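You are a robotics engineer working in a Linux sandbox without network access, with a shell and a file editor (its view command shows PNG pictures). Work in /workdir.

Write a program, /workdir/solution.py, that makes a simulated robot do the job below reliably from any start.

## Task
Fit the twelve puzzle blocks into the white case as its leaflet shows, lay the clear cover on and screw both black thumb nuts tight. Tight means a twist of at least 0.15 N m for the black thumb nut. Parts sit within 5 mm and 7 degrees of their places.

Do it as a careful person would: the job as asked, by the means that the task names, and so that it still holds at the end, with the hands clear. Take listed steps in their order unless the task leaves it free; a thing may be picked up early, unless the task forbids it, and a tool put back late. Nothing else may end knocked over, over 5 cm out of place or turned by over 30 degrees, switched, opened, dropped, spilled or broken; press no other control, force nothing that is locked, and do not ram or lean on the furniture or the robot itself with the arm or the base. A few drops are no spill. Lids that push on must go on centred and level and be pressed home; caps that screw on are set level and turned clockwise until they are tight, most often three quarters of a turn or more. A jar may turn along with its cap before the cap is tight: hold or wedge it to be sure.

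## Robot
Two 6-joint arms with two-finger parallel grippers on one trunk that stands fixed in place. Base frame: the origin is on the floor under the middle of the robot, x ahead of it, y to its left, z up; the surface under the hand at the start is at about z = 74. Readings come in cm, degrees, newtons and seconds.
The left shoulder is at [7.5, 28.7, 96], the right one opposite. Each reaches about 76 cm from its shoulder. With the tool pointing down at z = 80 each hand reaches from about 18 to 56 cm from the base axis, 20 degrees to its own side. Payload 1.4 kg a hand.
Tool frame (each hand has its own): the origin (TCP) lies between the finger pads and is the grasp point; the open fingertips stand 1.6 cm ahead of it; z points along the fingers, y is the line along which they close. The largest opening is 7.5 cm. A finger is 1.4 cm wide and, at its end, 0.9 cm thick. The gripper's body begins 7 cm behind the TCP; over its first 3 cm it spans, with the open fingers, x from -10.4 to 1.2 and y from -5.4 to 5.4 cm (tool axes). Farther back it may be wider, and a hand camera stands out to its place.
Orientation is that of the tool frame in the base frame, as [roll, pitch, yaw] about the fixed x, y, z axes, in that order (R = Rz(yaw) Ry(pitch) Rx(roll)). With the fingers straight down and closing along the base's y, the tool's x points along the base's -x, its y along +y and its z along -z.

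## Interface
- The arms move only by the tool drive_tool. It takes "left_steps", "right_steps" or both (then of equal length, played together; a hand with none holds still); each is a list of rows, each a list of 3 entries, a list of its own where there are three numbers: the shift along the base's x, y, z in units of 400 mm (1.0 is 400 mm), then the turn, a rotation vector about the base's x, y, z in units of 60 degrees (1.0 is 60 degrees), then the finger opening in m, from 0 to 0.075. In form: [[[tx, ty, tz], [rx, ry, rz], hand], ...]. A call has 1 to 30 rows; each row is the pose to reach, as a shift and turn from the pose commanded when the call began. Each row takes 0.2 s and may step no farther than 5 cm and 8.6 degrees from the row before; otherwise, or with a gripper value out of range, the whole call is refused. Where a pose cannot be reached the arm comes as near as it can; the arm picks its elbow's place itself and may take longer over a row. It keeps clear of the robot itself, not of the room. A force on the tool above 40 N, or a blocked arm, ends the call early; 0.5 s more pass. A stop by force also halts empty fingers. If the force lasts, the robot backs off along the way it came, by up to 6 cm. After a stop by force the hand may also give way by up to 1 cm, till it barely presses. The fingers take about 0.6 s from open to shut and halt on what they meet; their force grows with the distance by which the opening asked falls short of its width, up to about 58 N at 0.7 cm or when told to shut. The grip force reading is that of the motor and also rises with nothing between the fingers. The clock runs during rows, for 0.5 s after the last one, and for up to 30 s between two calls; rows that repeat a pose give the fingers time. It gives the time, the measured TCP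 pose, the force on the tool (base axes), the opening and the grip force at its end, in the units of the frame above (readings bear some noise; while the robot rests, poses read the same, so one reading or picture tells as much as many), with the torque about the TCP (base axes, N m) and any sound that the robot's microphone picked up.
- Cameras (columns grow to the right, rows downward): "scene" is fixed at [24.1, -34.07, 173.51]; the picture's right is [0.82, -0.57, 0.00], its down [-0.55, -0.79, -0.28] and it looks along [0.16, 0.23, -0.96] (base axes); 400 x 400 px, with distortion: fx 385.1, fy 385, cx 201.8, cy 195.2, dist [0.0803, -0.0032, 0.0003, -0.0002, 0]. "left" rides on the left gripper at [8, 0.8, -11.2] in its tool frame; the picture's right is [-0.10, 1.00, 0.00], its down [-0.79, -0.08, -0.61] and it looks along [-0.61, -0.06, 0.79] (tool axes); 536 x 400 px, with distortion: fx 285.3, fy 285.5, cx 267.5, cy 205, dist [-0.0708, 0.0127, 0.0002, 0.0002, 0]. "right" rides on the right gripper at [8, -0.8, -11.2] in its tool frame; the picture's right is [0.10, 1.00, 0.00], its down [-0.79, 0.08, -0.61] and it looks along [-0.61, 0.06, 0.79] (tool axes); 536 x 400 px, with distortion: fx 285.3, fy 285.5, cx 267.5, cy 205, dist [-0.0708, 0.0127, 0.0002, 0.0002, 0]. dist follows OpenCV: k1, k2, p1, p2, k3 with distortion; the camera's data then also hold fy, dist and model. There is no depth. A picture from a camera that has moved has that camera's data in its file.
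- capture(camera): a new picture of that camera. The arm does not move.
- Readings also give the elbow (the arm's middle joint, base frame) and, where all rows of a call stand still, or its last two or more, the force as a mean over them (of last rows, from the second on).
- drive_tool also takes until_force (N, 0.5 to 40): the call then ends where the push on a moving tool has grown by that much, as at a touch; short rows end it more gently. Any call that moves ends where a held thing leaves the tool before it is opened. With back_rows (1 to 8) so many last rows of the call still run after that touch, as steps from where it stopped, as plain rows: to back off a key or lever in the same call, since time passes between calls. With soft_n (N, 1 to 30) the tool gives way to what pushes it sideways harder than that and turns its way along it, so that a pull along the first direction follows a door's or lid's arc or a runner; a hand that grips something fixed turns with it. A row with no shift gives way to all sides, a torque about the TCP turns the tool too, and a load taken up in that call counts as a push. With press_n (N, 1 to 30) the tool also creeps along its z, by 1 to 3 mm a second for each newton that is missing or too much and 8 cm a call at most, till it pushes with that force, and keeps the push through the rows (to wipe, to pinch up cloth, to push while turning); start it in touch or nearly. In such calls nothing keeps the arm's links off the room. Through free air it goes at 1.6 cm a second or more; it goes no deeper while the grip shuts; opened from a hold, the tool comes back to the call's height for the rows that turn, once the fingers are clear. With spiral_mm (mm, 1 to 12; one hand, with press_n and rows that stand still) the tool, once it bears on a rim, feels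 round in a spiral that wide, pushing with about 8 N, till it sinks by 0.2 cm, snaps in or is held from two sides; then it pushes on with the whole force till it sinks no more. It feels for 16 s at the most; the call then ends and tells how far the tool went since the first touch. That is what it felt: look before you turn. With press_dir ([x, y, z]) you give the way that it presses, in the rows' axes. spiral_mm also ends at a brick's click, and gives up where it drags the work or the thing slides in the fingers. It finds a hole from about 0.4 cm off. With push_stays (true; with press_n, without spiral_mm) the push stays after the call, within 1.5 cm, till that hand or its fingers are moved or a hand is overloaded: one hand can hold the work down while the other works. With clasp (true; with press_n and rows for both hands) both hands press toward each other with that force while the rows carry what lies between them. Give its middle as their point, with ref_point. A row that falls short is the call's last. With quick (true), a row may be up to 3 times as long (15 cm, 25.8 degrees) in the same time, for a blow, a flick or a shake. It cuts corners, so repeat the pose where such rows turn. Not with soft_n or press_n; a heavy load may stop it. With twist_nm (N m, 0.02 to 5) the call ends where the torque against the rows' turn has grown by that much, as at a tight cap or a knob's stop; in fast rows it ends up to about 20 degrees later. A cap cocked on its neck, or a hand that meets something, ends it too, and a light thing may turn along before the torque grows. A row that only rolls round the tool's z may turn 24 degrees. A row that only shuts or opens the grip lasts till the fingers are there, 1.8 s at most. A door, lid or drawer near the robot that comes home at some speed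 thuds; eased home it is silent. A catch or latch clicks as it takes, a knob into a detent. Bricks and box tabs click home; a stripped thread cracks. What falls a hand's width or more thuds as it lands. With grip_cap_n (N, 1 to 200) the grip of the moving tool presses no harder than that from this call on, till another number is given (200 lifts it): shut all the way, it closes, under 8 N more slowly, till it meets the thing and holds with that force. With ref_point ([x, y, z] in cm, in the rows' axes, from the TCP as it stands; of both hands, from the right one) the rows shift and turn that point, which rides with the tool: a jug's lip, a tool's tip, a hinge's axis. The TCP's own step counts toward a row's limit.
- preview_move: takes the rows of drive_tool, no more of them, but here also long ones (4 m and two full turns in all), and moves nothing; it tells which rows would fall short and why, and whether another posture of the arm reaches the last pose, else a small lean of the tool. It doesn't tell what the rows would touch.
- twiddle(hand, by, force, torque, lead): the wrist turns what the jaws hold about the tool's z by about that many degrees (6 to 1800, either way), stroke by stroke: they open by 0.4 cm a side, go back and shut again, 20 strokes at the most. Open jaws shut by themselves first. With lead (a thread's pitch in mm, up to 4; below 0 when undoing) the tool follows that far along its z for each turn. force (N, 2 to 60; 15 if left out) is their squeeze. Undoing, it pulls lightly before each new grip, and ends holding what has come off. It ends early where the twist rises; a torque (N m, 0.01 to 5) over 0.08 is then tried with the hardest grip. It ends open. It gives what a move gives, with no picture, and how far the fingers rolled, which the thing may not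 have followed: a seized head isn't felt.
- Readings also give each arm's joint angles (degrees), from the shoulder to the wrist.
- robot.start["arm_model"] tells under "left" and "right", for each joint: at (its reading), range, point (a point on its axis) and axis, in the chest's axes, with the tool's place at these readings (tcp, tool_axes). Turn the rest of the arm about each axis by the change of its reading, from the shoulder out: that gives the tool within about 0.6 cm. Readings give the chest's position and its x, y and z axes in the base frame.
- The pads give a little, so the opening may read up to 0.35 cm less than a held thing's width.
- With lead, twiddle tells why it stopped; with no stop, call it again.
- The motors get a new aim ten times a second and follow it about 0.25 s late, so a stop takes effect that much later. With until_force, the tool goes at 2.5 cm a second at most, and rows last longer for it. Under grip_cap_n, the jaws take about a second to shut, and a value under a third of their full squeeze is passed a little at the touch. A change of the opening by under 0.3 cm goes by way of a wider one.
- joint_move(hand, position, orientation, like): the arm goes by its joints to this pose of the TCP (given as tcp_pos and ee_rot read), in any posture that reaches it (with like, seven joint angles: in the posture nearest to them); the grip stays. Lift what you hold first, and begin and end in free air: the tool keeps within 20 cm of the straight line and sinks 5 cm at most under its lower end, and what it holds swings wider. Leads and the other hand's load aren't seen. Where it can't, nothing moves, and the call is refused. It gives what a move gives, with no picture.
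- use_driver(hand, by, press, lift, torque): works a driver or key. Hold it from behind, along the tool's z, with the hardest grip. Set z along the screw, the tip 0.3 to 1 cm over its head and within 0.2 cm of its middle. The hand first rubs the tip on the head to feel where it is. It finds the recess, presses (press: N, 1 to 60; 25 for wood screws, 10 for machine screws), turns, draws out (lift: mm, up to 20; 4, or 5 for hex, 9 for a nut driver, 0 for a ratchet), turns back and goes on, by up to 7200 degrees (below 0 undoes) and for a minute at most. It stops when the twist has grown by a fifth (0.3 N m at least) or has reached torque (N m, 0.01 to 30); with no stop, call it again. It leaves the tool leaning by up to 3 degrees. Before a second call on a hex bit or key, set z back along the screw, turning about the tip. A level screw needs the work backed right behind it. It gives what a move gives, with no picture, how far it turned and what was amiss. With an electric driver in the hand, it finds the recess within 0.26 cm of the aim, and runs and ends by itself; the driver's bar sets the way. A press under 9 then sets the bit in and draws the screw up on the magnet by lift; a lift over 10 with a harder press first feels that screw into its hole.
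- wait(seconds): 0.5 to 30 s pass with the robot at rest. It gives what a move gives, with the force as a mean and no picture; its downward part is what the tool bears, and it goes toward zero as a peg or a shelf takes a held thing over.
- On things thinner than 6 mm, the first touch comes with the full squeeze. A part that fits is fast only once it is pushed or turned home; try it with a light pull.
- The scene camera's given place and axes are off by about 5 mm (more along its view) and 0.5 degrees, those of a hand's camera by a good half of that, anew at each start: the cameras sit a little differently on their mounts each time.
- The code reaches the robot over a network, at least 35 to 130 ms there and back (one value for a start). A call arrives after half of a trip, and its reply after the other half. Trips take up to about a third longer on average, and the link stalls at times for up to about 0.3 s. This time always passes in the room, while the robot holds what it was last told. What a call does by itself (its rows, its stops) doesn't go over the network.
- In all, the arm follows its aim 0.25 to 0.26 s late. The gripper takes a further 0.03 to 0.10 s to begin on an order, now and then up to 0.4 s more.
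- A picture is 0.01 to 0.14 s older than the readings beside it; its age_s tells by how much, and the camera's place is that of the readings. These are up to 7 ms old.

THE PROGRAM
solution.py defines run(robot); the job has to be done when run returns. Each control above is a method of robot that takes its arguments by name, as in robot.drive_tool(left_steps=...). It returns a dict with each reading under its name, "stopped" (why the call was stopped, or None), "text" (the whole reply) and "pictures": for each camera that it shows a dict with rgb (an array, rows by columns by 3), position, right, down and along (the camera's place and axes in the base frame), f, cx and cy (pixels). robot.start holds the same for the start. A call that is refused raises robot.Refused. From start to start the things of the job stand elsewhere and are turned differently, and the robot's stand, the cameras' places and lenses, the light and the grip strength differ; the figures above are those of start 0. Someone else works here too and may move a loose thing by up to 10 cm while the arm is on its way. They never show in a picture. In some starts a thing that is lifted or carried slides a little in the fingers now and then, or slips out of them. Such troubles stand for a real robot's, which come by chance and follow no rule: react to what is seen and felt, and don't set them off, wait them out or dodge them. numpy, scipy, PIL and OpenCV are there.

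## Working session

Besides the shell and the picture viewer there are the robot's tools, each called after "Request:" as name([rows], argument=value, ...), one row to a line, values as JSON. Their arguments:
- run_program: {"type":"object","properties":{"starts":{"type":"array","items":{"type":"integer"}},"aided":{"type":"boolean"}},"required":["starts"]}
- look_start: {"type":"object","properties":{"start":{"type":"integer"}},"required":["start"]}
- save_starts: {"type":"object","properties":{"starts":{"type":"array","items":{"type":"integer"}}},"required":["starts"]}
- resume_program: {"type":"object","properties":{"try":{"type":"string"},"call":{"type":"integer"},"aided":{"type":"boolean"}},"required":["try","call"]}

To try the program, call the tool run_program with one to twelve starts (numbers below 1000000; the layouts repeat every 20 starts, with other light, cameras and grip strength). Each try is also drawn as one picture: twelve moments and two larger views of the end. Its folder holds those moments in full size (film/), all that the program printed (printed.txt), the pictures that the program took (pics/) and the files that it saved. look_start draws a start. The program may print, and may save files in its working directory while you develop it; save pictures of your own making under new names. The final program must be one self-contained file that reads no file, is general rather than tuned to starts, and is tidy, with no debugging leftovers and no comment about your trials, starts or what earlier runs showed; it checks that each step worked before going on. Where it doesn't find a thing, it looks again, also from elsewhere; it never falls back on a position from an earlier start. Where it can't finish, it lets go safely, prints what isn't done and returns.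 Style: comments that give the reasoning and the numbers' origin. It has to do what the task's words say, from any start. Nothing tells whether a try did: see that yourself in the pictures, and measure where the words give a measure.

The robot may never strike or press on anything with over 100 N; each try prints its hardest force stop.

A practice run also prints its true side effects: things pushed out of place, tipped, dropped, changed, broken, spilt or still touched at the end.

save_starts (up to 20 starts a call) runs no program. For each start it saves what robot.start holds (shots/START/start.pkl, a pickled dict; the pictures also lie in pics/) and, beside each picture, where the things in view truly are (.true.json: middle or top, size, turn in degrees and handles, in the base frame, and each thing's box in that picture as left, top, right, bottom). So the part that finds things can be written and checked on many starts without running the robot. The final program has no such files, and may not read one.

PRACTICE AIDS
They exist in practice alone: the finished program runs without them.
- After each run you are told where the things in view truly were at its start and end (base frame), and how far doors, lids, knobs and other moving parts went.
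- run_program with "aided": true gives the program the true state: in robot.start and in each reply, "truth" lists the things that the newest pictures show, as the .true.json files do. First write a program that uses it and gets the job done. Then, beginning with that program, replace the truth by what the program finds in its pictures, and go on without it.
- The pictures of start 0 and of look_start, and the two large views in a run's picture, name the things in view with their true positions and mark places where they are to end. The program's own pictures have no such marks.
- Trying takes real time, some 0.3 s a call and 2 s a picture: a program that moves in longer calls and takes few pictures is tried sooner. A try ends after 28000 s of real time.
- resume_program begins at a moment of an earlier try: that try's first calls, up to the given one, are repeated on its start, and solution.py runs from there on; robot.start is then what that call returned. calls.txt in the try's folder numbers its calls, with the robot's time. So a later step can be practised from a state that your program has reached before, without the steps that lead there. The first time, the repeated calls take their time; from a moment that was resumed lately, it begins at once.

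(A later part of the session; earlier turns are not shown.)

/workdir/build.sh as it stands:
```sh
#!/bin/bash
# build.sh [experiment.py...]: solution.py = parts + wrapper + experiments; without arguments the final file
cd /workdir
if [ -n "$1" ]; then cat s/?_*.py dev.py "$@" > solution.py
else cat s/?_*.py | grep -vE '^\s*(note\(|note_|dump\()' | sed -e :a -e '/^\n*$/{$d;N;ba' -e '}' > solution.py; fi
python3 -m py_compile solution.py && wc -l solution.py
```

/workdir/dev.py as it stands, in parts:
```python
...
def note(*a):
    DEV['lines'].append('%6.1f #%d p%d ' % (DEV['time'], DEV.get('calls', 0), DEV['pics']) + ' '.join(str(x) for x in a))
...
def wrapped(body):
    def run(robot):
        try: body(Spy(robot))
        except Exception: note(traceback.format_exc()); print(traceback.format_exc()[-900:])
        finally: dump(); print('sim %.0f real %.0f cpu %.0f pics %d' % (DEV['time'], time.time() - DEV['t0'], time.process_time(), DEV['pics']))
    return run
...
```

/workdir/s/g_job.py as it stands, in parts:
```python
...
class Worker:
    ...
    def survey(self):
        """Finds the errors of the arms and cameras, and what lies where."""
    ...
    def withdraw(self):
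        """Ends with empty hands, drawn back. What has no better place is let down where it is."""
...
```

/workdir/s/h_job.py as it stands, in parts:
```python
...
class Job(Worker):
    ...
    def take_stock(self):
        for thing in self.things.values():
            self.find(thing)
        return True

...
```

```bash
cd /workdir; cat s/g_job.py
```

```text
# --------------------------------------------------------------------------- looking and handling

# First looks of the left arm (x, y, z, yaw, tilt, opening); the right one mirrors them. They are
# high and near enough to clear the leaflet and the rack wherever those stand, and they vary all
# joints, which shows up the errors of each.
FIRST_LOOKS = [(24, 22, 97, 0, 0, 7.5), (26, 6, 97, -15, 0, 1.5), (39, 2, 94, 50, 0, 7.5),
               (41, 22, 95, 10, 0, 1.5), (38, 19, 93, -85, 12, 7.5), (41, 10, 91, -10, 18, 4.0)]
FINGERTIPS = np.array([[0, -1.5, TIP], [0, 1.5, TIP]])


class Worker:
    """The skills that do not depend on what is being built. One arm works while the other waits."""

    def __init__(self, robot):
        self.arms = [Arm(robot, 'left'), Arm(robot, 'right')]
        self.world = World(self.arms)
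        self.case, self.things = self.world.case, self.world.things
        self.active = self.grasp = self.attempt = None
        self.failed = []        # (thing, arm, grasp) that led to trouble
        self.pokes = collections.Counter()
        self.sides = itertools.cycle((0, 30, -30, 15, -15))     # so that no search repeats the last

    @property
    def load(self):
        return next((thing for thing in self.things.values() if thing.holder), None)

    def travel(self, arm, goal, opening=None):
        """Goes to a tool pose through free air, drawing up and back as far as need be."""
        if self.active is not arm:
            self.park()
        self.active, arm.lead = arm, USUAL_LEAD
        opening = arm.aimed_opening if opening is None else opening
        path = Obstacles(self.world, arm).route(arm, goal, max(opening, arm.opening), self.load)
        if path is None:
            raise Trouble('there is no free way for the %s arm' % arm.side)
        arm.follow(path, opening)

    def park(self):
        if self.active:
            self.travel(self.active, parking(self.active, self.world.bench))
        self.active = None

    def look(self, arm):
        view = arm.picture()
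        view.hide_hand()
        self.world.observe(view)
        return view

    def survey(self):
        """Finds the errors of the arms and cameras, and what lies where."""
        views = []
        for arm in self.arms:
            arm.slide(parking(arm, None), 3)
        for arm, side in zip(self.arms, (1, -1)):
            own = []
            for x, y, z, yaw, tilt, opening in FIRST_LOOKS:
                arm.swing(tool_at(x, side * y, z, side * yaw, tilt), opening)
                own.append(arm.picture())
            arm.swing(parking(arm, None))
            arm.adapt_to(own)
            views.append(own)
        views = [view for pair in zip(*views) for view in pair]
        self.world.take_survey(views)
        if self.case.local is None:
            raise Trouble('the case was not found')
        self.world.leaflet, self.world.bench = find_bench(views, self.case.local)
        for arm in self.arms:
            arm.swing(parking(arm, self.world.bench))

    def find(self, thing):
        """Looks over the bench, from where the thing was last, till it is found."""
        spots = apply(self.world.bench, grid((7, -8, -24), (29, -29, 14, -14, 0), [0]).reshape(-1, 3))
        spots = [spot for spot in spots if self.world.within_bench(spot)]
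        if thing.local is not None:
            last = thing.local[:3, 3]
            spots = [last] * 3 + sorted(spots, key=lambda spot: np.linalg.norm(spot - last))
        for n, spot in enumerate(2 * spots):
            if thing.fallen or n == 3 and not thing.sure and thing is not self.case and thing.local is not None:
                self.examine(thing)
            if thing.sure:
                return
            self.look_at(spot, next(self.sides))
        if not thing.sure:
            raise Lost('the %s was not found' % thing.name)

    def examine(self, thing):
        """Finds out how a thing lies that may have fallen. That takes pictures from several sides."""
        sights = []
        for side in next(self.sides) / 3 + np.array([0, 45, -45]):
            view = self.look_at(thing.local[:3, 3], side)
            sights += [Fit(self.world, view).sight_of(thing)] if view else []
        found = self.world.search_fallen(thing, sights)
        thing.sure, thing.fallen = found is not None, False
        if thing.sure:
            thing.in_case = self.world.near_case(found[:3, 3], 0)
            flat = lean(found) < 8 and found[2, 3] < TABLE + 0.35
            self.world.reset(thing, level(*found[:2, 3], TABLE, heading(found)) if flat else found,
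                             0.15, 3, flat)

    def look_at(self, spot, side):
        """Takes a picture, from about that side, with a spot just clear of the shut fingers."""
        shape, leaflet = self.world.fixtures()[0]
        turns = sorted((0, 15, -15, 30, -30, 50, -50), key=lambda turn: abs(turn - side))
        for arm in sorted(self.arms, key=lambda arm: np.linalg.norm(spot - SHOULDERS[arm.side])):
            obstacles = Obstacles(self.world, arm)
            azimuth = bearing(spot - SHOULDERS[arm.side])
            for away, turn, tilt in itertools.product((25, 33), turns, (5, 18, 30)):
                R = tool_at(0, 0, 0, azimuth + turn, tilt)[:3, :3]
                eye = spot - away * R @ ry(-20) @ UP
                tool = pose(R, eye - R @ arm.mount[:3, 3])
                hidden = cast([(shape, shifted(leaflet, -eye))], (spot - eye)[None])[0][0] < 1
                if not hidden and strain(arm, tool) < 2 \
                        and obstacles.clearance(arm, arm.joints_for(tool), tool, 0) > 1.9:
                    self.travel(arm, tool, 0.3)
                    return self.look(arm)
        return None

    def line_up(self, arm, target, points, within, check):
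        """Lands till some points on the tool are near enough to where they would be at target()."""
        for attempt in range(5):
            arm.land(target())
            self.look(arm)
            check()
            note('lined', 10 * (arm.pose - target())[:3, 3], 'miss %.2f' % (10 * arm.miss(target(), points())))
            if arm.miss(target(), points()) < within * 1.25 ** attempt:
                return
        raise Trouble('the %s hand could not be lined up' % arm.side)

    def come_down_on(self, arm, thing, hold, depth, opening):
        """Brings the tool to a pose in a thing's frame at which the fingers go that deep down it."""
        def above(height):
            return shifted(thing.local @ hold, height * UP)

        def check():
            if not thing.sure or distance(thing.local, planned) > 1 \
                    or angle_between(thing.local, planned) > 10 and not thing.shape.is_round:
                raise Trouble('the %s is not where it was' % thing.name)

        planned = thing.local
        self.travel(arm, above(depth + 3.7), opening)
        self.look(arm)
        check()
        self.line_up(arm, lambda: above(depth + 0.7), lambda: FINGERTIPS, 0.14, check)
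        arm.lower(above(0))
        note('down', 10 * (arm.pose - above(0))[:3, 3])

    def drag(self, arm, thing, tool, way):
        hold = inverse(thing.local) @ tool
        self.come_down_on(arm, thing, hold, 0.7, 0)
        arm.lower(shifted(thing.local @ hold, way), 0.3)
        note('dragged', 10 * (arm.pose - shifted(thing.local @ hold, way))[:3, 3], arm.force)
        self.world.let_fall(thing, shifted(thing.local, way))
        arm.slide(shifted(arm.pose, 4 * UP), 0.7)
        self.look(arm)

    def pick(self, arm, thing, grasp):
        self.grasp, self.attempt = grasp, (thing, arm, grasp)
        self.come_down_on(arm, thing, grasp.tool, grasp.depth, grasp.opening)
        lying = inverse(arm.pose) @ thing.local
        arm.grip(0)
        note('gripped %.2f' % arm.opening)
        if not grasp.holds(arm.opening):
            thing.fallen = True
            raise Trouble('the %s was not gripped' % thing.name)
        # The pads centre the thing between them and square it up.
        local = pose(grasp.tool[:3, :3].T, lying[:3, 3])
        local[1, 3] = inverse(grasp.tool)[1, 3]
        thing.holder, rise = arm, 2.8 + 1.5 * thing.in_case
        thing.in_case = False
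        self.world.reset(thing, local, 0.08, 1, flat=False)
        arm.slide(shifted(arm.pose, rise * UP), 0.7)
        self.look(arm)

    def let_go(self, arm):
        """Opens no more than it takes, so the fingers touch no neighbour, and rises."""
        arm.grip(min(self.grasp.release, arm.opening + 0.8))
        arm.slide(shifted(arm.pose, 3.8 * UP), 0.7)
        self.look(arm)

    def set_down(self, arm, thing, spot):
        def above(height):
            return shifted(leaving(thing, spot), height * UP)

        self.travel(arm, above(2.5))
        self.look(arm)
        arm.land(above(1))
        arm.lower(above(-0.05))
        left, thing.holder = thing.pose, None
        if lean(left) > 15:
            self.world.let_fall(thing, left)
        else:
            self.world.reset(thing, level(*left[:2, 3], TABLE, heading(left)), 0.2, 2)
        self.let_go(arm)

    def fetch(self, thing, goals):
        """Picks a thing up in a way that suits one of its goals in the case; gives arm and goal."""
        for _ in range(7):
            self.find(self.case)
            self.find(thing)
            if lean(thing.local) > 60 and isinstance(thing.shape, Block):
                self.right(thing)
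                continue
            move = Planner(self.world, thing, self.failed).next_move(
                [self.case.local @ goal for goal in goals])
            if move is None:
                self.bring_within_reach(thing)
                continue
            arm, grasp, target, final = move
            goal = inverse(self.case.local) @ target
            note('MOVE', thing.name, arm.side, 'w %.1f yaw %d tilt %d' % (grasp.width, grasp.yaw, grasp.tilt), None if final else target[:2, 3])
            self.pick(arm, thing, grasp)
            if final:
                return arm, goal
            self.set_down(arm, thing, target)
        raise Trouble('no way was found to hold the %s for its place' % thing.name)

    def right(self, block):
        """Turns a toppled block a quarter turn toward upright."""
        planner = Planner(self.world, block, self.failed)
        move = planner.any_hold(block.local) if lean(block.local) > 125 else planner.any_roll()
        note('RIGHT', block.name, round(lean(block.local)), move and move[0].side)
        if move is None:
            self.bring_within_reach(block)
        elif lean(block.local) > 125:
            self.pick(move[0], block, move[1])
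            self.set_down(move[0], block, planner.resting_place(move[0]))
        else:
            self.drag(move[0], block, *move[1:])

    def bring_within_reach(self, wanted):
        """Drags a thing that cannot be gripped where it lies, or else clears what is in the way."""
        move = Planner(self.world, wanted).any_drag()
        if move:
            note('MOVE', wanted.name, move[0].side, 'w 0 yaw %d tilt %d' % (bearing(-move[2]), round(180 - lean(move[1]))), 'drag', move[2])
            return self.drag(move[0], wanted, *move[1:])
        others = [thing for thing in self.world.known() if thing not in (wanted, self.case)
                  and not thing.in_case and distance(thing.local, wanted.local) < 25]
        others.sort(key=lambda thing: distance(thing.local, wanted.local))
        # It may take more than one; the nearest of the fewest that would do goes first.
        for gone in [[thing] for thing in others] + [others[:n] for n in range(2, len(others) + 1)]:
            freed = Planner(self.world, wanted, without=gone)
            if freed.any_hold(wanted.local) or freed.any_drag():
                for thing in gone:
                    planner = Planner(self.world, thing, self.failed)
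                    hold = planner.any_hold(thing.local)
                    if hold:
                        arm, grasp = hold
                        note('MOVE', thing.name, arm.side, 'w %.1f yaw %d tilt %d' % (grasp.width, grasp.yaw, grasp.tilt), 'aside')
                        self.pick(arm, thing, grasp)
                        return self.set_down(arm, thing, planner.resting_place(arm, wanted))
        wanted.fallen = True
        raise Trouble('the %s is out of reach' % wanted.name)

    def poke(self, block, start, way):
        """Pushes a block with the shut fingertips: from a point in the case's frame, by a shift in it.

        False if there is no room for that, or if it has been tried often enough.
        """
        def tool(hold, shift):
            return self.case.local @ shifted(hold, start + shift)

        # The fingers push with their flat front or with a side; their back is sloped.
        holds = [pose(R, -R @ [0, 0, TIP]) for turn in (180, 90, -90) for tilt in (0, 12, 22)
                 for R in [tool_at(0, 0, 0, bearing(way) + turn, tilt)[:3, :3]]]

        def cost(arm, hold):
            room = min(Obstacles(self.world, arm, without).clearance(arm, backward(arm.side, T), T, 0)
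                       for without, T in (([], tool(hold, 0)), ([block], tool(hold, way * [1, 1, 0]))))
            return strain(arm, tool(hold, 0)) + ((180 - lean(hold)) / 12) ** 2 if room > 0.1 else np.inf

        _, best = cheapest(list(itertools.product(self.arms, holds)), lambda arm, hold: 0, cost)
        if best is None or self.pokes[block] == 4:
            return False
        self.pokes[block] += 1
        arm, hold = best
        note('POKE', arm.side, start, way)
        self.travel(arm, tool(hold, 3.5 * UP), 0)
        self.look(arm)
        self.line_up(arm, lambda: tool(hold, 1.5 * UP), lambda: FINGERTIPS / 3, 0.1, lambda: None)
        arm.lower(tool(hold, 0))
        arm.lower(tool(hold, way), 0.1)
        # Friction leaves the hand a millimetre or two short.
        for _ in range(3 if way[:2].any() else 0):
            short = (tool(hold, way) - arm.pose)[:3, 3] @ self.case.local[:3, :3] @ unit(way)
            note('short %.2f' % (10 * short))
            if short < 0.04:
                break
            arm.lead = arm.lead + np.r_[self.case.local[:3, :3] @ unit(way) * 0.8 * short, 0, 0, 0]
            arm.lower(tool(hold, way), 0.1)
        arm.lower(tool(hold, 0.3 * UP))
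        arm.slide(shifted(arm.pose, 3.5 * UP), 0.7)
        self.look(arm)
        return True

    def recover(self):
        """After trouble, gets back to empty hands in free air."""
        arm, thing = self.active, self.load
        if arm is None:
            return
        if thing and not self.grasp.holds(arm.opening):
            self.world.let_fall(thing, thing.pose)
        if not self.load and arm.aimed_opening < arm.opening - 0.3:
            arm.grip(arm.opening + 0.8)
        if arm.pose[2, 3] < TABLE + 6:
            arm.slide(shifted(arm.pose, 3.5 * UP), 0.7)
        self.look(arm)
        if self.load:
            self.set_down(arm, thing, Planner(self.world, thing).resting_place(arm))

    def withdraw(self):
        """Ends with empty hands, drawn back. What has no better place is let down where it is."""
        for _ in range(3):
            try:
                if self.load:
                    self.recover()
                return self.park()
            except Trouble as trouble:
                print('Withdrawing is held up, as %s.' % trouble)
                arm, thing = self.active, self.load
                with contextlib.suppress(Trouble):
                    if thing:
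                        arm.follow(arm.line_to(shifted(arm.pose, (TABLE - thing.pose[2, 3]) * UP), 0.4),
                                   until_force=10)
                with contextlib.suppress(Trouble):
                    if thing:
                        thing.local, thing.holder = thing.pose, None
                        arm.grip(arm.opening + 1)
                    arm.slide(shifted(arm.pose, 4 * UP), 0.7)
        return None
```

```bash
cd /workdir; cat s/h_job.py; cat dev.py; cat x/full.py; cat x/topple.py
```

```text
# ------------------------------------------------------------------------------------- the job

# A nut slips 6 mm onto its stud and then takes six turns of 1 mm. Once it bears on the cover, the
# twist grows by about 0.01 N m a degree, and a stop on twist comes up to 10 degrees late.
NUT_START = STUD_TOP - 0.6
TWIST = 0.25


class Job(Worker):
    def tool_for(self, thing, goal, height=0.0):
        """Where the tool has to be to hold a thing that high over a place in the case."""
        return shifted(self.case.local @ goal @ inverse(thing.local), height * UP)

    def in_case_frame(self, thing):
        return inverse(self.case.local) @ thing.pose

    def off_goal(self, thing, goals):
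        """How far a thing's corners are from the nearest of its goals: (sideways, upward) at most."""
        shape, T = COVER_PLATE if thing.shape is COVER else thing.shape, self.in_case_frame(thing)
        if shape.is_round:
            goals = [level(*goal[:3, 3], heading(T)) for goal in goals]
        return min((np.linalg.norm(offsets[:, :2], axis=1).max(), offsets[:, 2].max()) for goal in goals
                   for offsets in [apply(T, shape.corners) - apply(goal, shape.corners)])

    def put_in(self, thing, goals, rim, points, slack):
        """Fetches a thing and lowers it to one of its goals, as far as the fingers may go.

        It can first touch something at rim above the goal. Its points are what has to line up.
        """
        def check():
            if not (thing.sure and self.case.sure):
                raise Trouble('the %s or the case was lost from sight' % thing.name)

        arm, goal = self.fetch(thing, goals)
        for _ in range(2):
            self.travel(arm, self.tool_for(thing, goal, rim + 2))
            self.look(arm)
            check()
            self.line_up(arm, lambda: self.tool_for(thing, goal, rim + 0.35),
                         lambda: apply(thing.local, points), 0.07, check)
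            lowest = Obstacles(self.world, arm).lowest(arm, self.tool_for(thing, goal), self.grasp.release)
            if lowest > rim - 0.4:
                raise Trouble('the %s has slid too far in the fingers' % thing.name)
            arm.lower(self.tool_for(thing, goal, lowest - 0.1 * (lowest == 0)))
            for shake in 0.2, 0.35, 0:
                self.look(arm)
                note('in hand', thing.name, 'lowest %.1f' % (10 * lowest), self.twist_off(thing, goal), 'F', arm.force)
                if self.off_goal(thing, [goal])[1] < lowest + slack:
                    self.world.put_in_case(thing, goal[2, 3], 0.15, 2)
                    self.let_go(arm)
                    note('PLACED', thing.name, thing.sure, self.twist_off(thing, goal))
                    return
                if not shake or lean(self.in_case_frame(thing)) > 8:
                    break
                arm.shake(shake)
            arm.slide(shifted(arm.pose, (rim + 1.5 - lowest) * UP), 0.7)
            self.look(arm)
        raise Trouble('the %s did not go in' % thing.name)

    def persist(self, step):
        """Repeats a step till it reports that nothing is left to do, putting up with some trouble."""
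        tries, troubled = 20, False
        while tries > 0:
            try:
                if troubled:
                    self.recover()
                troubled = False
                if step():
                    return
                tries -= 1
            except Trouble as trouble:
                print('Held up, as %s.' % trouble)
                note('TROUBLE', trouble)
                self.failed += [self.attempt] if self.attempt else []
                self.attempt, troubled, tries = None, True, tries - trouble.weight
        raise Trouble('a step kept failing')

    # ---- the blocks

    def bulges(self, block):
        """Where a block in the case stands out of its cells: (how far, its place, the way out)."""
        home = min(places_for(block.shape), key=lambda goal: self.off_goal(block, [goal]))
        T, found = self.in_case_frame(block), []
        for point, normal in block.shape.sides:
            there, normal = apply(home, point), home[:3, :3] @ normal
            found.append(((apply(T, point) - there) @ normal, there, normal))
        return sorted(found, key=lambda bulge: -bulge[0])

    def fit_block(self, block):
        """One step toward having a block in its place. True if it already is."""
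        goals = places_for(block.shape)
        self.find(block)
        aside, proud = self.off_goal(block, goals)
        if aside < 1.3 and proud < 0.25 and lean(block.local) < 30:
            if not block.flat:
                self.world.put_in_case(block, FLOOR, 0.07, 1, flat=True)
            # The next block's lead-in pushes aside what is up to 2 mm in its way.
            for bulge, there, out in self.bulges(block):
                # The fingers stay over the wall's top, unless that would tip a single row of cells.
                height = 1.1 if np.ptp(block.shape.cells @ out[:2]) > 1 else 0.5
                # The fingertips begin 8 mm off the block; they are about 1 cm through.
                if bulge > 0.19 and self.poke(block, there + (bulge + 1.3) * out + height * UP,
                                              -(bulge + 0.78) * out):
                    return False
            if aside < 0.45:
                return True
        elif aside < 0.6 and proud < 1.2:
            T = self.in_case_frame(block)
            tops = apply(T, np.c_[block.shape.cells, np.full(5, BLOCK_HEIGHT)])
            if self.poke(block, tops[tops[:, 2].argmax()] + 0.6 * UP, -(proud + 1.8) * UP):
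                return False
        self.put_in(block, goals, BLOCK_HEIGHT, block.shape.corners, 0.35)
        return False

    def fit_blocks(self, blocks):
        """One step toward having the last block in as well. The others may have been pushed aside."""
        self.find(blocks[-1])
        # If it has fallen into the case, it hides others and has to be seen to first.
        return all(map(self.fit_block, blocks[::-1] if blocks[-1].in_case else blocks))

    # ---- the cover

    def lay_cover(self):
        cover, goals = self.world.cover, [level(0, 0, BOSS, yaw) for yaw in (0, 180)]
        self.find(cover)
        aside, proud = self.off_goal(cover, goals)
        if aside < 0.5 and proud < 0.6:
            return True
        self.put_in(cover, goals, STUD_TOP - BOSS, np.array([[STUD_X, 0, 0], [-STUD_X, 0, 0]]), 0.5)
        return False

    # ---- the nuts

    def nut_on(self, stud):
        return next((nut for nut in self.world.nuts if nut.sure and nut.in_case
                     and np.linalg.norm(self.in_case_frame(nut)[:2, 3] - [stud, 0]) < 0.3), None)

    def screw_nut(self, stud):
        for nut in self.world.nuts:
            self.find(nut)
        nut = self.nut_on(stud)
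        if nut:
            return self.tighten(nut, stud)
        nut = min((nut for nut in self.world.nuts if nut is not self.nut_on(-stud)),
                  key=lambda nut: nut.local[0, 3])
        self.put_in(nut, [level(stud, 0, NUT_START, yaw) for yaw in range(0, 360, 30)],
                    STUD_TOP - NUT_START, np.zeros((1, 3)), 0.3)
        return False

    def tighten(self, nut, stud):
        """Turns a nut clockwise, stroke by stroke, till two in a row are stopped by its twist."""
        arm, self.grasp, yaws = Planner(self.world, nut, self.failed).strokes()
        self.attempt = nut, arm, self.grasp

        def tool(yaw, hold, down=0.0):
            return level(*nut.local[:3, 3] - down * UP, yaw) @ hold

        def arc(yaws, hold, down=0.0):
            return [arm.joints_for(tool(yaw, hold, down)) for yaw in yaws]

        hold, stops = self.grasp.tool, 0
        note('TURN', arm.side, yaws[0], yaws[-1], self.grasp.tilt)
        self.travel(arm, tool(yaws[0], hold, -4.5), self.grasp.opening)
        self.look(arm)
        self.line_up(arm, lambda: tool(yaws[0], hold, -1.6), lambda: FINGERTIPS, 0.14, lambda: None)
        arm.lower(tool(yaws[0], hold))
        for stroke in range(5000 // int(yaws[0] - yaws[-1]) + 4):
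            self.look(arm)
            if self.nut_on(stud) is not nut:
                raise Trouble('the %s is not on its stud' % nut.name)
            height = self.in_case_frame(nut)[2, 3] - BOSS - PLATE
            if stops == 2:
                arm.slide(shifted(arm.pose, 4.5 * UP), 0.7)
                if height > 0.2:
                    raise Trouble('the %s has jammed above the cover' % nut.name)
                return True
            arm.grip(0)
            if not self.grasp.holds(arm.opening):
                raise Trouble('the %s was not gripped' % nut.name)
            # The case is loose and would turn along at 0.2 N m. Aiming 2 cm too low presses it on
            # the bench with 11 N, and it then stands 0.4 N m. The first stroke only finds the thread.
            down = 2.0 if stroke else 0.5
            held = inverse(level(*nut.local[:3, 3], yaws[0])) @ arm.pose
            held = pose(hold[:3, :3], held[:3, 3])
            arm.follow([arm.joints_for(tool(yaws[0], held, down * k / 3)) for k in (1, 2, 3)])
            turn = np.arange(yaws[0], yaws[0] - 60, -3)[1:] if stops else yaws[1:]
            stopped = arm.turn(arc(turn, held, down), TWIST + 0.05 * stops)
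            stops = stops + 1 if stopped else 0
            reached = yaws[0] + wrap(heading(arm.pose @ inverse(held)) - yaws[0] + 90) - 90
            note('stroke', stroke, 'height %.2f' % (10 * height), 'turned %.0f' % (yaws[0] - reached), stopped, 'M', arm.moment, 'F', arm.force)
            arm.follow(arc([reached], held))
            arm.grip(self.grasp.opening)
            self.world.disturb(self.case, 0.1, 1.5)
            self.world.screwed(nut, (yaws[0] - reached) / 3600)
            arm.follow(arc([yaw for yaw in yaws[::-1] if yaw > reached] or yaws[:1], hold))
        raise Trouble('the %s does not get tight' % nut.name)

    def take_stock(self):
        for thing in self.things.values():
            self.find(thing)
        return True

    def steps(self):
        """(what it does, the step) in the order of the leaflet."""
        yield 'find all the parts', self.take_stock
        blocks = [self.things[letter] for letter in ORDER]
        for n, block in enumerate(blocks, 1):
            yield 'fit the ' + block.name, functools.partial(self.fit_blocks, blocks[:n])
        yield 'lay the cover on', self.lay_cover
        for stud, which in (STUD_X, 'first'), (-STUD_X, 'second'):
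            yield 'screw the %s nut tight' % which, functools.partial(self.screw_nut, stud)


def run(robot):
    job = Job(robot)
    left = list(job.steps())
    try:
        job.survey()
        while left:
            job.persist(left[0][1])
            left.pop(0)
            dump()
    except Trouble as trouble:
        print('Giving up, as %s. Not done: %s.' % (trouble, '; '.join(what for what, _ in left)))
    job.withdraw()
# ---- development wrapper (not part of the final program)
import pickle, time, traceback, copy, sys
np.set_printoptions(precision=2, suppress=True, linewidth=200)
DEV = dict(log=[], pics=0, t0=time.time(), job=None, lines=[], time=0, truth=None)
def note(*a):
    DEV['lines'].append('%6.1f #%d p%d ' % (DEV['time'], DEV.get('calls', 0), DEV['pics']) + ' '.join(str(x) for x in a))
class Spy:
    def __init__(s, robot):
        s.r = robot; s.start = robot.start; s.Refused = robot.Refused
    def __getattr__(s, name):
        def call(**kw):
            o = getattr(s.r, name)(**kw)
            DEV['calls'] = DEV.get('calls', 0) + 1
            DEV['time'] = o.get('time', DEV['time'])
            if name == 'capture': DEV['pics'] += 1
            if o.get('truth'): DEV['truth'] = o['truth']
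            e = {k: v for k, v in o.items() if k != 'pictures'}
            if o.get('pictures'): e['pictures'] = {c: {k: v for k, v in p.items() if k != 'rgb'} for c, p in o['pictures'].items()}
            DEV['log'].append(dict(kind='call', n=DEV['calls'], pic=DEV['pics'], name=name, kw=kw, o=e))
            if o.get('stopped'): note('STOPPED', name, o['stopped'])
            return o
        return call
def snapshot(w):
    return dict(P=w.P.astype(np.float32), leaflet=w.leaflet, bench=w.bench,
                arms=[{k: copy.deepcopy(v) for k, v in vars(a).items() if k != 'robot'} for a in w.arms],
                things={n: dict({k: copy.deepcopy(v) for k, v in vars(t).items() if k not in ('shape', 'holder', 'seen_in', 'grasp')}, holder=t.holder and t.holder.side) for n, t in w.things.items()})
_vinit = View.__init__
def vinit(s, picture, arm):
    _vinit(s, picture, arm); s.n = DEV['pics']
View.__init__ = vinit
_commit = Fit.commit
def commit(s):
    DEV['txt'] = ' '.join('%s%s%d/%d' % (t.name[:2], '*' if t in s.fresh else ':', a * 100, n) for t, (a, n) in getattr(s, 'support', {}).items())
    _commit(s)
Fit.commit = commit
_observe = World.observe
def observe(w, view, *a, **k):
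    before = snapshot(w); t = time.process_time(); r = _observe(w, view, *a, **k)
    DEV['log'].append(dict(kind='look', n=view.n, side=view.arm.side, q=view.q, opening=view.opening, args=(a, k), before=before, after=dict(snapshot(w), P=None)))
    note('look', view.n, view.arm.side[0], a or k or '', '%.1fs' % (time.process_time() - t), DEV['txt'])
    return r
World.observe = observe
def dump():
    pickle.dump(DEV['log'], open('log.pkl', 'wb')); open('notes.txt', 'w').write('\n'.join(DEV['lines']) + '\n')
def wrapped(body):
    def run(robot):
        try: body(Spy(robot))
        except Exception: note(traceback.format_exc()); print(traceback.format_exc()[-900:])
        finally: dump(); print('sim %.0f real %.0f cpu %.0f pics %d' % (DEV['time'], time.time() - DEV['t0'], time.process_time(), DEV['pics']))
    return run
def twist_off(self, thing, goal):
    twist = gap(goal, inverse(self.case.local) @ thing.pose)
    return np.r_[10 * twist[:3], np.degrees(twist[3:])]
Job.twist_off = twist_off
run = wrapped(run)
RNG = np.random.default_rng()
NAMES = dict(I='straight', Y='branched', F='forked', U='arch', L='elbow', T='hammer', N='stepped', P='squat', Z='zigzag', W='stair', X='cross', V='corner')
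def truth(t):
    for e in DEV['truth'] or []:
        if str(e.get('name', '')).startswith(NAMES[t.name]): return {k: v for k, v in e.items() if k not in ('name', 'box')}
def toss(job, t):
    hold = Planner(job.world, t).any_hold(t.local)
    if not hold: return False
    arm = hold[0]; job.pick(arm, t, hold[1])
    planner = Planner(job.world, t); stops = planner.stops()
    for k in range(3000):
        a, th = RNG.uniform(0, 6.3), np.radians(RNG.uniform(62, 85) - k / 200)
        T = nudged(stops[RNG.integers(len(stops))], [0, 0, 0, th * np.cos(a), th * np.sin(a), 0])
        T = shifted(T, (TABLE + 1.5 - apply(T, t.shape.corners)[:, 2].min()) * UP); tool = T @ inverse(t.local)
        if strain(arm, tool) < 3 and planner.obstacles[arm].clearance(arm, backward(arm.side, tool), tool, arm.opening + 2) > 0.7: break
    job.travel(arm, tool); arm.grip(arm.opening + 2); job.world.let_fall(t, t.pose)
    arm.slide(shifted(arm.pose, 5 * UP), 0.7); job.look(arm); note('TOSSED', t.name)
    return True
def body(robot):
    job = Job(robot); job.survey()
    for k in ['I'] + list(RNG.permutation(list('PVYLZFTUNW'))[:5]) + ['I']:
        t = job.things[k]; state = dict(n=0, wrong=k in 'PYLZFN' and RNG.random() < 0.6)
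        def step():
            job.find(t)
            if state['n'] == 0:
                state['n'] = 1
                return not toss(job, t)
            note('STATE', k, t.local[:3, 3], 'lean %.0f' % lean(t.local), t.local[:2, 2], truth(t))
            state['n'] += 1
            if lean(t.local) < 60 or state['n'] > 6: return True
            if state['wrong'] and lean(t.local) < 125:
                state['wrong'] = False; real = t.local
                t.local = real @ pose(np.diag([1, 1, -1]), (BLOCK_HEIGHT + CHAMFER) * UP)
                move = Planner(job.world, t).any_roll(); t.local = real
                if move: note('WRONG WAY'); job.drag(move[0], t, *move[1:]); return False
            job.right(t)
        try: job.persist(step)
        except Trouble: note('GAVE UP', k)
        dump()
    job.withdraw()
run = wrapped(body)
```

```bash
cd /workdir; cp -r s s_bak8; cat x/full.py; cat > x/stock.py <<'EOF'
def body(robot):
    job = Job(robot); job.survey()
    note('SURVEY', [(t.name, t.sure, None if t.local is None else t.local[:2, 3]) for t in job.things.values()])
    try: job.take_stock()
    except Trouble as t: note('TROUBLE', t); print(t)
    job.withdraw()
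run = wrapped(body)
EOF
./build.sh x/stock.py; cat lg.py nts.py
```

```text
run = wrapped(run)
2450 solution.py
"""Offline access to a run's log."""
import sys,pickle,glob,json,os
from PIL import Image
for f in sorted(glob.glob('/workdir/s/?_*.py')): exec(compile(open(f).read(),f,'exec'))
exec(open('/workdir/dbg.py').read())
class Run:
    def __init__(s,name):
        s.dir=sorted(glob.glob('/workdir/runs/%s_start%s*'%tuple(name.split('_'))),key=len)[0];s.log=pickle.load(open(s.dir+'/log.pkl','rb'))
        s.calls=[e for e in s.log if e['kind']=='call'];s.looks=[e for e in s.log if e['kind']=='look']
        s.files=[f for f in sorted(glob.glob(s.dir+'/pics/*.png'),key=lambda f:int(os.path.basename(f).split('_')[0])) if not os.path.basename(f).startswith('000')]
        s.caps=[e for e in s.calls if e['name']=='capture']
    def picture(s,n):
        p=dict(list(s.caps[n-1]['o']['pictures'].values())[0]);p['rgb']=np.array(Image.open(s.files[n-1]).convert('RGB'));return p
    def world(s,snap):
        arms=[]
        for d in snap['arms']:
            a=Arm.__new__(Arm);a.__dict__.update({k:(v.copy() if hasattr(v,'copy') else v) for k,v in d.items()});arms.append(a)
        w=World(arms);w.leaflet=snap['leaflet'];w.bench=snap.get('bench')
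        if snap['P'] is not None: w.P=snap['P'].astype(float)
        for n,d in snap['things'].items():
            w.things[n].__dict__.update(d);w.things[n].holder={None:None,'left':arms[0],'right':arms[1]}[d['holder']]
        return w
    def look(s,n,which='before',k=-1):
        e=[e for e in s.looks if e['n']==n][k];w=s.world(e[which]);a=w.arms[e['side']=='right']
        a.opening=e['opening'];v=View(s.picture(n),a);v.hide_hand();v.n=n;return w,v,e
    def overlay(s,n,scale=2):
        w,v,e=s.look(n,'after');f=Fit(w,v);v.camera=f.camera();v.near=f.bodies();im=np.ascontiguousarray(draw(v,scale))
        cv2.putText(im,str(n),(4,16),0,.55,(255,255,0),2);return im
    def crop(s,n,scale=2,half=(130,110)):
        w,v,e=s.look(n,'after');im=s.overlay(n,scale);u=(v.size-v.project(apply(inverse(v.arm.mount),np.array([0,0,2.5]))))*scale
        h=np.array(half)*scale;im=np.pad(im,((500,500),(500,500),(0,0)));x,y=(u+500).astype(int);im=np.ascontiguousarray(im[y-int(h[1]):y+int(h[1]),x-int(h[0]):x+int(h[0])])
        cv2.putText(im,str(n),(4,16),0,.55,(255,255,0),2);return im
"""nt.py RUN KEY FROM_PIC TO_PIC: compact notes"""
import sys,re,glob
run,key,a,b=sys.argv[1:5];d=sorted(glob.glob('runs/%s_start%s*'%tuple(run.split('_'))),key=len)[0]
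out=''
for l in open(d+'/notes.txt'):
    m=re.match(r' *[\d.]+ #(\d+) p(\d+) (.*)',l)
    if not m or not int(a)<=int(m[2])<=int(b): continue
    t=m[3]
    if t.startswith('look'): out+=' %s%s[%s]'%(m[2],t.split()[2],' '.join(x for x in t.split()[4:] if any(x.startswith(k) for k in key.split(',')) or '*' in x))
    elif t.startswith('lined'): out+=' ~'+t.split()[-1]
    elif not t.startswith('STOPPED'): out+='\n#%s %s'%(m[1],re.sub(r'\s+',' ',t)[:110])
print(out)
```

Request:
run_program(starts=[55,56])

```text
start 55: the program ran to its end; ended at 309 s after 107 calls; force stops 0; side effects: none; picture: runs/024_start55/film.png
truly, at the start (base frame, cm): puzzle case middle [42.9, 4.6, 75.9], turned -85.0 degrees; straight puzzle block middle [72.5, 31.1, 74.9], turned -21.0 degrees; squat puzzle block middle [37.8, 37.0, 74.9], turned -111.0 degrees; branched puzzle block middle [53.8, -17.8, 74.9], turned 25.0 degrees; corner puzzle block middle [36.8, -20.9, 74.9], turned -178.0 degrees; elbow puzzle block middle [67.4, -26.1, 74.9], turned 87.0 degrees; cross puzzle block middle [41.0, 28.5, 74.9], turned -153.0 degrees; forked puzzle block middle [37.5, -11.0, 74.9], turned 84.0 degrees; zigzag puzzle block middle [51.3, 35.4, 74.9], turned 119.0 degrees; arch puzzle block middle [44.4, -15.5, 74.9], turned -85.0 degrees; hammer puzzle block middle [59.5, 33.0, 74.9], turned 67.0 degrees; stair puzzle block middle [49.5, 22.8, 74.9], turned -79.0 degrees; stepped puzzle block middle [44.9, -26.4, 74.9], turned 41.0 degrees; window cover middle [57.6, 3.1, 75.1], turned -90.0 degrees; black thumb nut middle [32.1, 4.3, 74.7], turned 138.0 degrees; black thumb nut middle [34.6, 21.1, 74.7], turned 55.0 degrees
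truly, at the end (base frame, cm): puzzle case middle [42.9, 4.6, 75.9], turned -85.0 degrees; squat puzzle block middle [37.8, 37.0, 74.9], turned -111.0 degrees; branched puzzle block middle [53.8, -17.8, 74.9], turned 25.0 degrees; corner puzzle block middle [36.8, -20.9, 74.9], turned -178.0 degrees; elbow puzzle block middle [67.4, -26.1, 74.9], turned 87.0 degrees; cross puzzle block middle [41.0, 28.5, 74.9], turned -153.0 degrees; forked puzzle block middle [37.5, -11.0, 74.9], turned 84.0 degrees; zigzag puzzle block middle [51.3, 35.4, 74.9], turned 119.0 degrees; arch puzzle block middle [44.4, -15.5, 74.9], turned -85.0 degrees; stair puzzle block middle [49.5, 22.8, 74.9], turned -79.0 degrees; stepped puzzle block middle [44.9, -26.4, 74.9], turned 41.0 degrees; window cover middle [57.6, 3.1, 75.1], turned -90.0 degrees; black thumb nut middle [32.1, 4.3, 74.7], turned 138.0 degrees; black thumb nut middle [34.6, 21.1, 74.7], turned 55.0 degrees; brass thumb nut middle [41.5, -33.5, 74.7], turned 0.0 degrees; clamp bar middle [49.6, -44.0, 74.4], turned -90.0 degrees
the second nut was not found
sim 309 real 217 cpu 62 pics 40

start 56: the program ran to its end; ended at 281 s after 101 calls; force stops 0; side effects: none; picture: runs/024_start56/film.png
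truly, at the start (base frame, cm): puzzle case middle [40.0, 5.3, 75.9], turned -91.0 degrees; straight puzzle block middle [56.7, 35.5, 74.9], turned 75.0 degrees; squat puzzle block middle [34.7, 27.2, 74.9], turned -115.0 degrees; branched puzzle block middle [64.2, -24.0, 74.9], turned -75.0 degrees; corner puzzle block middle [53.1, -15.5, 74.9], turned 23.0 degrees; elbow puzzle block middle [54.2, -23.8, 74.9], turned -13.0 degrees; cross puzzle block middle [50.6, 21.8, 74.9], turned 140.0 degrees; forked puzzle block middle [44.0, -12.6, 74.9], turned 18.0 degrees; zigzag puzzle block middle [42.6, 27.3, 74.9], turned 97.0 degrees; arch puzzle block middle [35.8, -12.8, 74.9], turned 64.0 degrees; hammer puzzle block middle [53.1, 29.1, 74.9], turned 88.0 degrees; stair puzzle block middle [40.0, 20.5, 74.9], turned -90.0 degrees; stepped puzzle block middle [42.7, -24.6, 74.9], turned 148.0 degrees; window cover middle [55.6, 2.8, 75.1], turned -93.0 degrees; black thumb nut middle [70.6, 30.8, 74.7], turned 144.0 degrees; black thumb nut middle [39.5, 34.2, 74.7], turned 67.0 degrees
truly, at the end (base frame, cm): puzzle case middle [40.0, 5.3, 75.9], turned -91.0 degrees; straight puzzle block middle [56.7, 35.5, 74.9], turned 75.0 degrees; squat puzzle block middle [34.7, 27.2, 74.9], turned -115.0 degrees; branched puzzle block middle [64.2, -24.0, 74.9], turned -75.0 degrees; corner puzzle block middle [53.1, -15.5, 74.9], turned 23.0 degrees; elbow puzzle block middle [54.2, -23.8, 74.9], turned -13.0 degrees; cross puzzle block middle [50.6, 21.8, 74.9], turned 140.0 degrees; forked puzzle block middle [44.0, -12.6, 74.9], turned 18.0 degrees; zigzag puzzle block middle [42.6, 27.3, 74.9], turned 97.0 degrees; arch puzzle block middle [35.8, -12.8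, 74.9], turned 64.0 degrees; hammer puzzle block middle [53.1, 29.1, 74.9], turned 88.0 degrees; stair puzzle block middle [40.0, 20.5, 74.9], turned -90.0 degrees; stepped puzzle block middle [42.7, -24.6, 74.9], turned 148.0 degrees; window cover middle [55.6, 2.8, 75.1], turned -93.0 degrees; black thumb nut middle [70.6, 30.8, 74.7], turned 144.0 degrees; black thumb nut middle [39.5, 34.2, 74.7], turned 67.0 degrees
the second nut was not found
sim 281 real 206 cpu 62 pics 38
```

```bash
cd /workdir; for s in 55 56; do cut -c1-170 runs/024_start$s/notes.txt | grep -v SURVEY | awk '{$1="";$2="";print}' | head -42; grep SURVEY runs/024_start$s/notes.txt | cut -c1-900; done; cat dbg.py
```

```text
  p14 look 3 l 1.5s P:100/21 V:64/14 X:100/11 F:100/16 U:100/14 W:100/12 ca:90/125 co:100/16 fi:100/13
  p14 look 9 r 1.3s V:100/27 U:100/12 N:94/18 ca:100/120 co:100/21
  p14 look 4 l 1.5s V:76/17 X:95/20 F:100/16 T:100/18 W:100/18 ca:100/138 co:100/28 fi:100/14
  p14 look 10 r 1.4s P:100/10 V:90/31 Y:100/16 F:100/22 U:85/20 N:82/23 ca:100/96 co:100/17 fi:100/18
  p14 look 5 l 1.0s Y:100/39 U:96/28 W:100/14 ca:99/265 co:100/90 fi:100/17
  p14 look 11 r 1.2s V:100/17 Y:100/19 F:100/25 U:95/20 ca:100/221 co:100/126
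  p14 look 6 l 1.2s P:97/36 X:95/21 Z:100/20 T:100/10 W:100/17 ca:96/258 co:100/111 fi:82/17
  p14 look 12 r 1.7s V:100/26 Y:92/14 F:100/27 U:100/24 N:96/27 ca:96/196 co:100/115
  p14 look 7 l 1.7s W:100/15 ca:90/199 co:100/95 fi:100/13
  p14 look 13 r 2.2s V:100/30 Y:100/27 F:95/23 U:100/28 ca:92/89 co:100/55
  p14 look 8 l 0.7s I:100/13 Y:100/13 Z:100/12 F:100/42 T:100/31 U:100/30 W:100/30 ca:93/317 co:100/85
  p14 look 14 r 0.8s Y:100/29 F:100/23 U:97/34 N:73/49 W:100/20 ca:99/320 co:100/99
  p15 look 15 l 0.2s I:100/35 T:100/33 co:100/15
  p16 look 16 r 0.5s Y:100/34 L*100/36 co:100/75
  p17 look 17 l 0.2s I:100/33 T:97/47 co:100/53
  p18 look 18 r 0.3s Y:100/33 L:100/36 co:100/74
  p19 look 19 l 0.3s Z:100/63 T:94/19 W:100/54 co:100/59
  p20 look 20 r 0.5s Y:100/38 L:87/33 U:100/28 N:100/11 ca:100/30 co:100/103
  p21 look 21 l 0.3s Z:100/42 T:100/30 W:96/58 co:100/150
  p22 look 22 r 0.5s Y:100/52 L:90/32 ca:100/143 co:100/195
  p23 look 23 l 0.6s I:100/15 Y:100/35 L:100/16 ca:100/179 co:100/150
  p24 look 24 l 0.3s P:100/33 X:93/33 W:100/30 ca:77/130 co:100/73 fi:100/23
  p25 look 25 r 0.5s V:97/44 F:97/34 U:94/36 N:97/39 ca:97/169 co:100/71
  p26 look 26 l 0.4s P:100/43 X:100/32 Z:100/23 ca:99/288 co:100/99 fi:100/18
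  p27 look 27 r 0.4s V:95/65 Y:100/30 L:93/16 F:98/50 T:100/13 U:97/42 N:70/47 W:100/23 ca:100/307 co:100/44
  p28 look 28 l 0.5s V:100/22 Y:100/19 F:100/39 U:100/29 N:95/20 W:100/39 ca:99/341 co:100/42
  p29 look 29 l 0.2s I:100/38 T:97/43 co:100/33
  p30 look 30 r 0.3s Y:100/10 L:88/42 co:100/52
  p31 look 31 l 0.2s I:100/34 Z:100/44 T:100/40
  p32 look 32 r 0.4s Y:98/56 N:80/26 co:100/70
  p33 look 33 l 0.3s I:100/30 Z:98/55 T:100/38 W:97/42 ca:100/81 co:100/142
  p34 look 34 r 0.4s Y:100/61 L:89/38 ca:100/158 co:100/157
  p35 look 35 l 0.6s Y:100/35 L:100/10 U:100/14 ca:100/193 co:100/155
  p36 look 36 l 0.3s I:100/14 P:100/40 X:94/37 Z:100/19 T:100/24 W:100/44 ca:91/23
  p37 look 37 r 0.4s V:100/51 Y:100/24 F:96/56 U:100/33 N:91/23 ca:96/151 co:100/61
  p38 look 38 l 0.4s P:100/46 X:100/38 Z:100/26 T:100/25 W:100/19 ca:96/323 co:100/73 fi:100/20
  p39 look 39 r 0.5s V:96/30 Y:100/31 X:100/11 L:85/21 Z:100/13 F:100/47 U:100/38 N:97/41 W:100/20 ca:100/256 co:100/34
  p40 look 40 l 0.4s V:90/22 F:100/30 U:100/25 N:93/15 W:100/31 ca:96/327 co:98/62
  p40 TROUBLE the second nut was not found
  87.8 #32 p14 SURVEY [('I', True, array([72.09, 31.6 ])), ('P', True, array([37.32, 37.38])), ('V', True, array([ 36.59, -20.49])), ('Y', True, array([ 53.6 , -17.29])), ('X', True, array([40.58, 28.89])), ('L', False, None), ('Z', True, array([50.82, 35.83])), ('F', True, array([ 37.29, -10.61])), ('T', True, array([59.  , 33.45])), ('U', True, array([ 44.23, -15.1 ])), ('N', True, array([ 44.81, -26.04])), ('W', True, array([49.12, 23.22])), ('case', True, array([42.54,  4.96])), ('cover', True, array([57.32,  3.55])), ('first nut', True, array([34.26, 21.48])), ('second nut', False, None)]
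  p14 look 3 l 1.7s P:100/16 X:100/10 L:100/10 Z:100/17 U:100/19 W:100/19 ca:95/164 co:100/31 fi:100/11
  p14 look 9 r 1.4s U:100/15 N:100/13 ca:94/180 co:100/10
  p14 look 4 l 1.0s I:100/18 P:100/26 X:100/14 Z:100/22 T:100/19 U:93/15 W:100/16 ca:100/176 co:100/36
  p14 look 10 r 1.6s P:100/19 V:80/20 Z:100/14 F:100/16 U:100/21 N:95/23 ca:97/139 co:100/13 fi:100/14
  p14 look 5 l 1.1s P:100/17 V:89/38 X:100/14 L:100/13 F:100/33 T:100/14 ca:96/246 co:100/101
  p14 look 11 r 1.0s V:100/17 Y:100/12 L:100/18 F:100/20 U:100/26 ca:100/190 co:100/107
  p14 look 6 l 1.4s I:100/27 P:100/20 X:94/18 Z:96/26 T:90/20 W:100/21 ca:99/215 co:100/127 fi:100/12
  p14 look 12 r 1.7s V:100/21 Y:100/11 F:100/23 U:100/24 N:100/20 ca:96/144 co:100/78
  p14 look 7 l 1.8s X:100/17 U:100/10 W:100/25 ca:91/233 co:100/92
  p14 look 13 r 0.9s V:84/33 Y:100/13 L:100/45 F:100/28 U:100/25 N:100/26 ca:92/125 co:100/38
  p14 look 8 l 0.7s I:100/24 V:100/18 X:96/32 L:94/17 Z:100/23 F:100/27 T:100/35 U:100/26 N:100/11 W:100/10 ca:98/253 co:100/117
  p14 look 14 r 0.8s V:92/27 Y:100/20 X:100/13 L:95/21 F:100/29 T:100/13 N:96/25 ca:96/271 co:100/79
  p15 look 15 l 0.2s I:100/20
  p16 look 16 r 0.3s V:94/56 Y:100/40 L:100/30 co:100/47
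  p17 look 17 l 0.3s I:100/25 X:88/34 Z:100/54 T:100/42 W:85/20 ca:100/16 co:100/90
  p18 look 18 r 0.5s V:97/45 Y:100/37 L:100/55 F:100/65 co:100/99
  p19 look 19 l 0.3s I:100/53 V:100/13 X:98/50 L:100/12 T:100/42 ca:92/154 co:100/142
  p20 look 20 r 0.4s I:100/10 V:100/41 Y:100/47 X:93/16 L:100/26 T:100/13 ca:100/95 co:100/153
  p21 look 21 l 0.3s V:100/25 Y:100/18 X:100/46 T:100/10 co:100/222
  p22 look 22 l 0.4s I:100/16 P:97/43 V:100/12 Z:100/35 W:100/35 ca:92/157 co:100/54 fi:100/16
  p23 look 23 r 0.5s Y:100/25 L:100/31 F:100/29 U:97/37 N:100/42 ca:92/137 co:100/21
  p24 look 24 l 0.4s I:100/40 P:100/18 X:100/28 Z:100/55 F:100/13 T:100/29 U:100/29 N:92/13 W:100/35 ca:96/258 co:100/16
  p25 look 25 r 0.4s P:100/14 V:94/37 Y:100/23 X:100/10 L:95/23 Z:81/11 F:100/40 U:100/39 N:90/11 W:80/10 ca:95/230 co:100/26 fi:100/15
  p26 look 26 l 0.5s V:95/23 X:100/27 L:95/21 Z:100/19 F:100/31 T:100/30 U:98/50 N:100/13 W:93/47 ca:99/397 co:100/64
  p27 look 27 l 0.2s I:100/16 T:100/13 co:100/31
  p28 look 28 r 0.3s V:93/47 Y:100/35 co:100/33
  p29 look 29 l 0.2s I:100/26 X:92/38 Z:100/18 T:100/44 co:100/63
  p30 look 30 r 0.4s V:95/48 Y:100/27 L:100/48 F:100/33 co:100/70
  p31 look 31 l 0.3s I:100/45 X:100/41 Z:100/15 T:100/45 co:100/164
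  p32 look 32 r 0.5s V:94/56 Y:100/29 L:100/48 co:100/177
  p33 look 33 l 0.3s V:100/34 Y:100/14 X:100/26 L:88/17 ca:100/146 co:100/203
  p34 look 34 l 0.3s P:97/37 X:100/22 Z:100/43 W:100/43 ca:94/136 co:100/104 fi:100/16
  p35 look 35 r 0.5s L:100/12 F:100/32 U:100/46 N:100/46 ca:95/146 co:100/84
  p36 look 36 l 0.4s I:100/30 P:100/50 Z:100/42 T:93/16 W:94/35 ca:100/299 co:100/138 fi:100/20
  p37 look 37 r 0.4s V:90/33 Y:100/23 X:100/23 L:96/27 F:97/38 T:92/13 U:98/62 N:94/38 ca:99/356 co:97/49
  p38 look 38 l 0.7s V:100/14 X:100/32 L:94/18 F:100/24 U:100/38 N:92/25 W:94/50 ca:99/372 co:100/60
  p38 TROUBLE the second nut was not found
  85.6 #32 p14 SURVEY [('I', True, array([57.27, 34.81])), ('P', True, array([35.17, 26.83])), ('V', True, array([ 52.83, -16.14])), ('Y', True, array([ 63.75, -24.84])), ('X', True, array([50.99, 21.12])), ('L', True, array([ 53.75, -24.48])), ('Z', True, array([43.03, 26.77])), ('F', True, array([ 43.77, -13.11])), ('T', True, array([53.57, 28.4 ])), ('U', True, array([ 35.62, -13.18])), ('N', True, array([ 42.28, -25.04])), ('W', True, array([40.34, 20.04])), ('case', True, array([40.02,  4.84])), ('cover', True, array([55.65,  2.14])), ('first nut', True, array([40.04, 33.8 ])), ('second nut', False, None)]
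from PIL import Image
np.set_printoptions(precision=2,suppress=True,linewidth=200)
LAST={}
_commit=Fit.commit
def commit(s):
    LAST['txt']=' '.join('%s%s%d/%d'%(t.name[:2],'*' if t in s.fresh else ':',a*100,n) for t,(a,n) in getattr(s,'support',{}).items())
    s.view.camera=s.camera();s.view.near=s.bodies();_commit(s)
Fit.commit=commit
def draw(view,scale=2,near=None):
    im=cv2.resize(view.rgb,None,fx=scale,fy=scale,interpolation=cv2.INTER_CUBIC)
    m=cv2.resize(np.uint8(view.label==HAND),None,fx=scale,fy=scale,interpolation=cv2.INTER_NEAREST);im[cv2.dilate(m,np.ones((3,3)))>m]=(255,128,0)
    near=near or view.near
    if near:
      e=Edges(view,[(t.shape,T) for t,T in near.items()],[],view.camera[2,:3],2)
      if len(e.body):
        for u,ww,dd in zip(e.pixel,e.weight,e.offset):
            x,y=np.round((u+.5)*scale-.5).astype(int);im[y:y+2,x:x+2]=(255,0,255) if ww==0 else (0,255,255) if abs(dd)<.8 else (0,0,0)
    return im[::-1,::-1]
def show(ims,cols=2):
    ims=list(ims)
    while len(ims)%cols: ims.append(ims[0]*0)
    Image.fromarray(np.vstack([np.hstack(ims[i:i+cols]) for i in range(0,len(ims),cols)])).save('/workdir/v/a.png')
```

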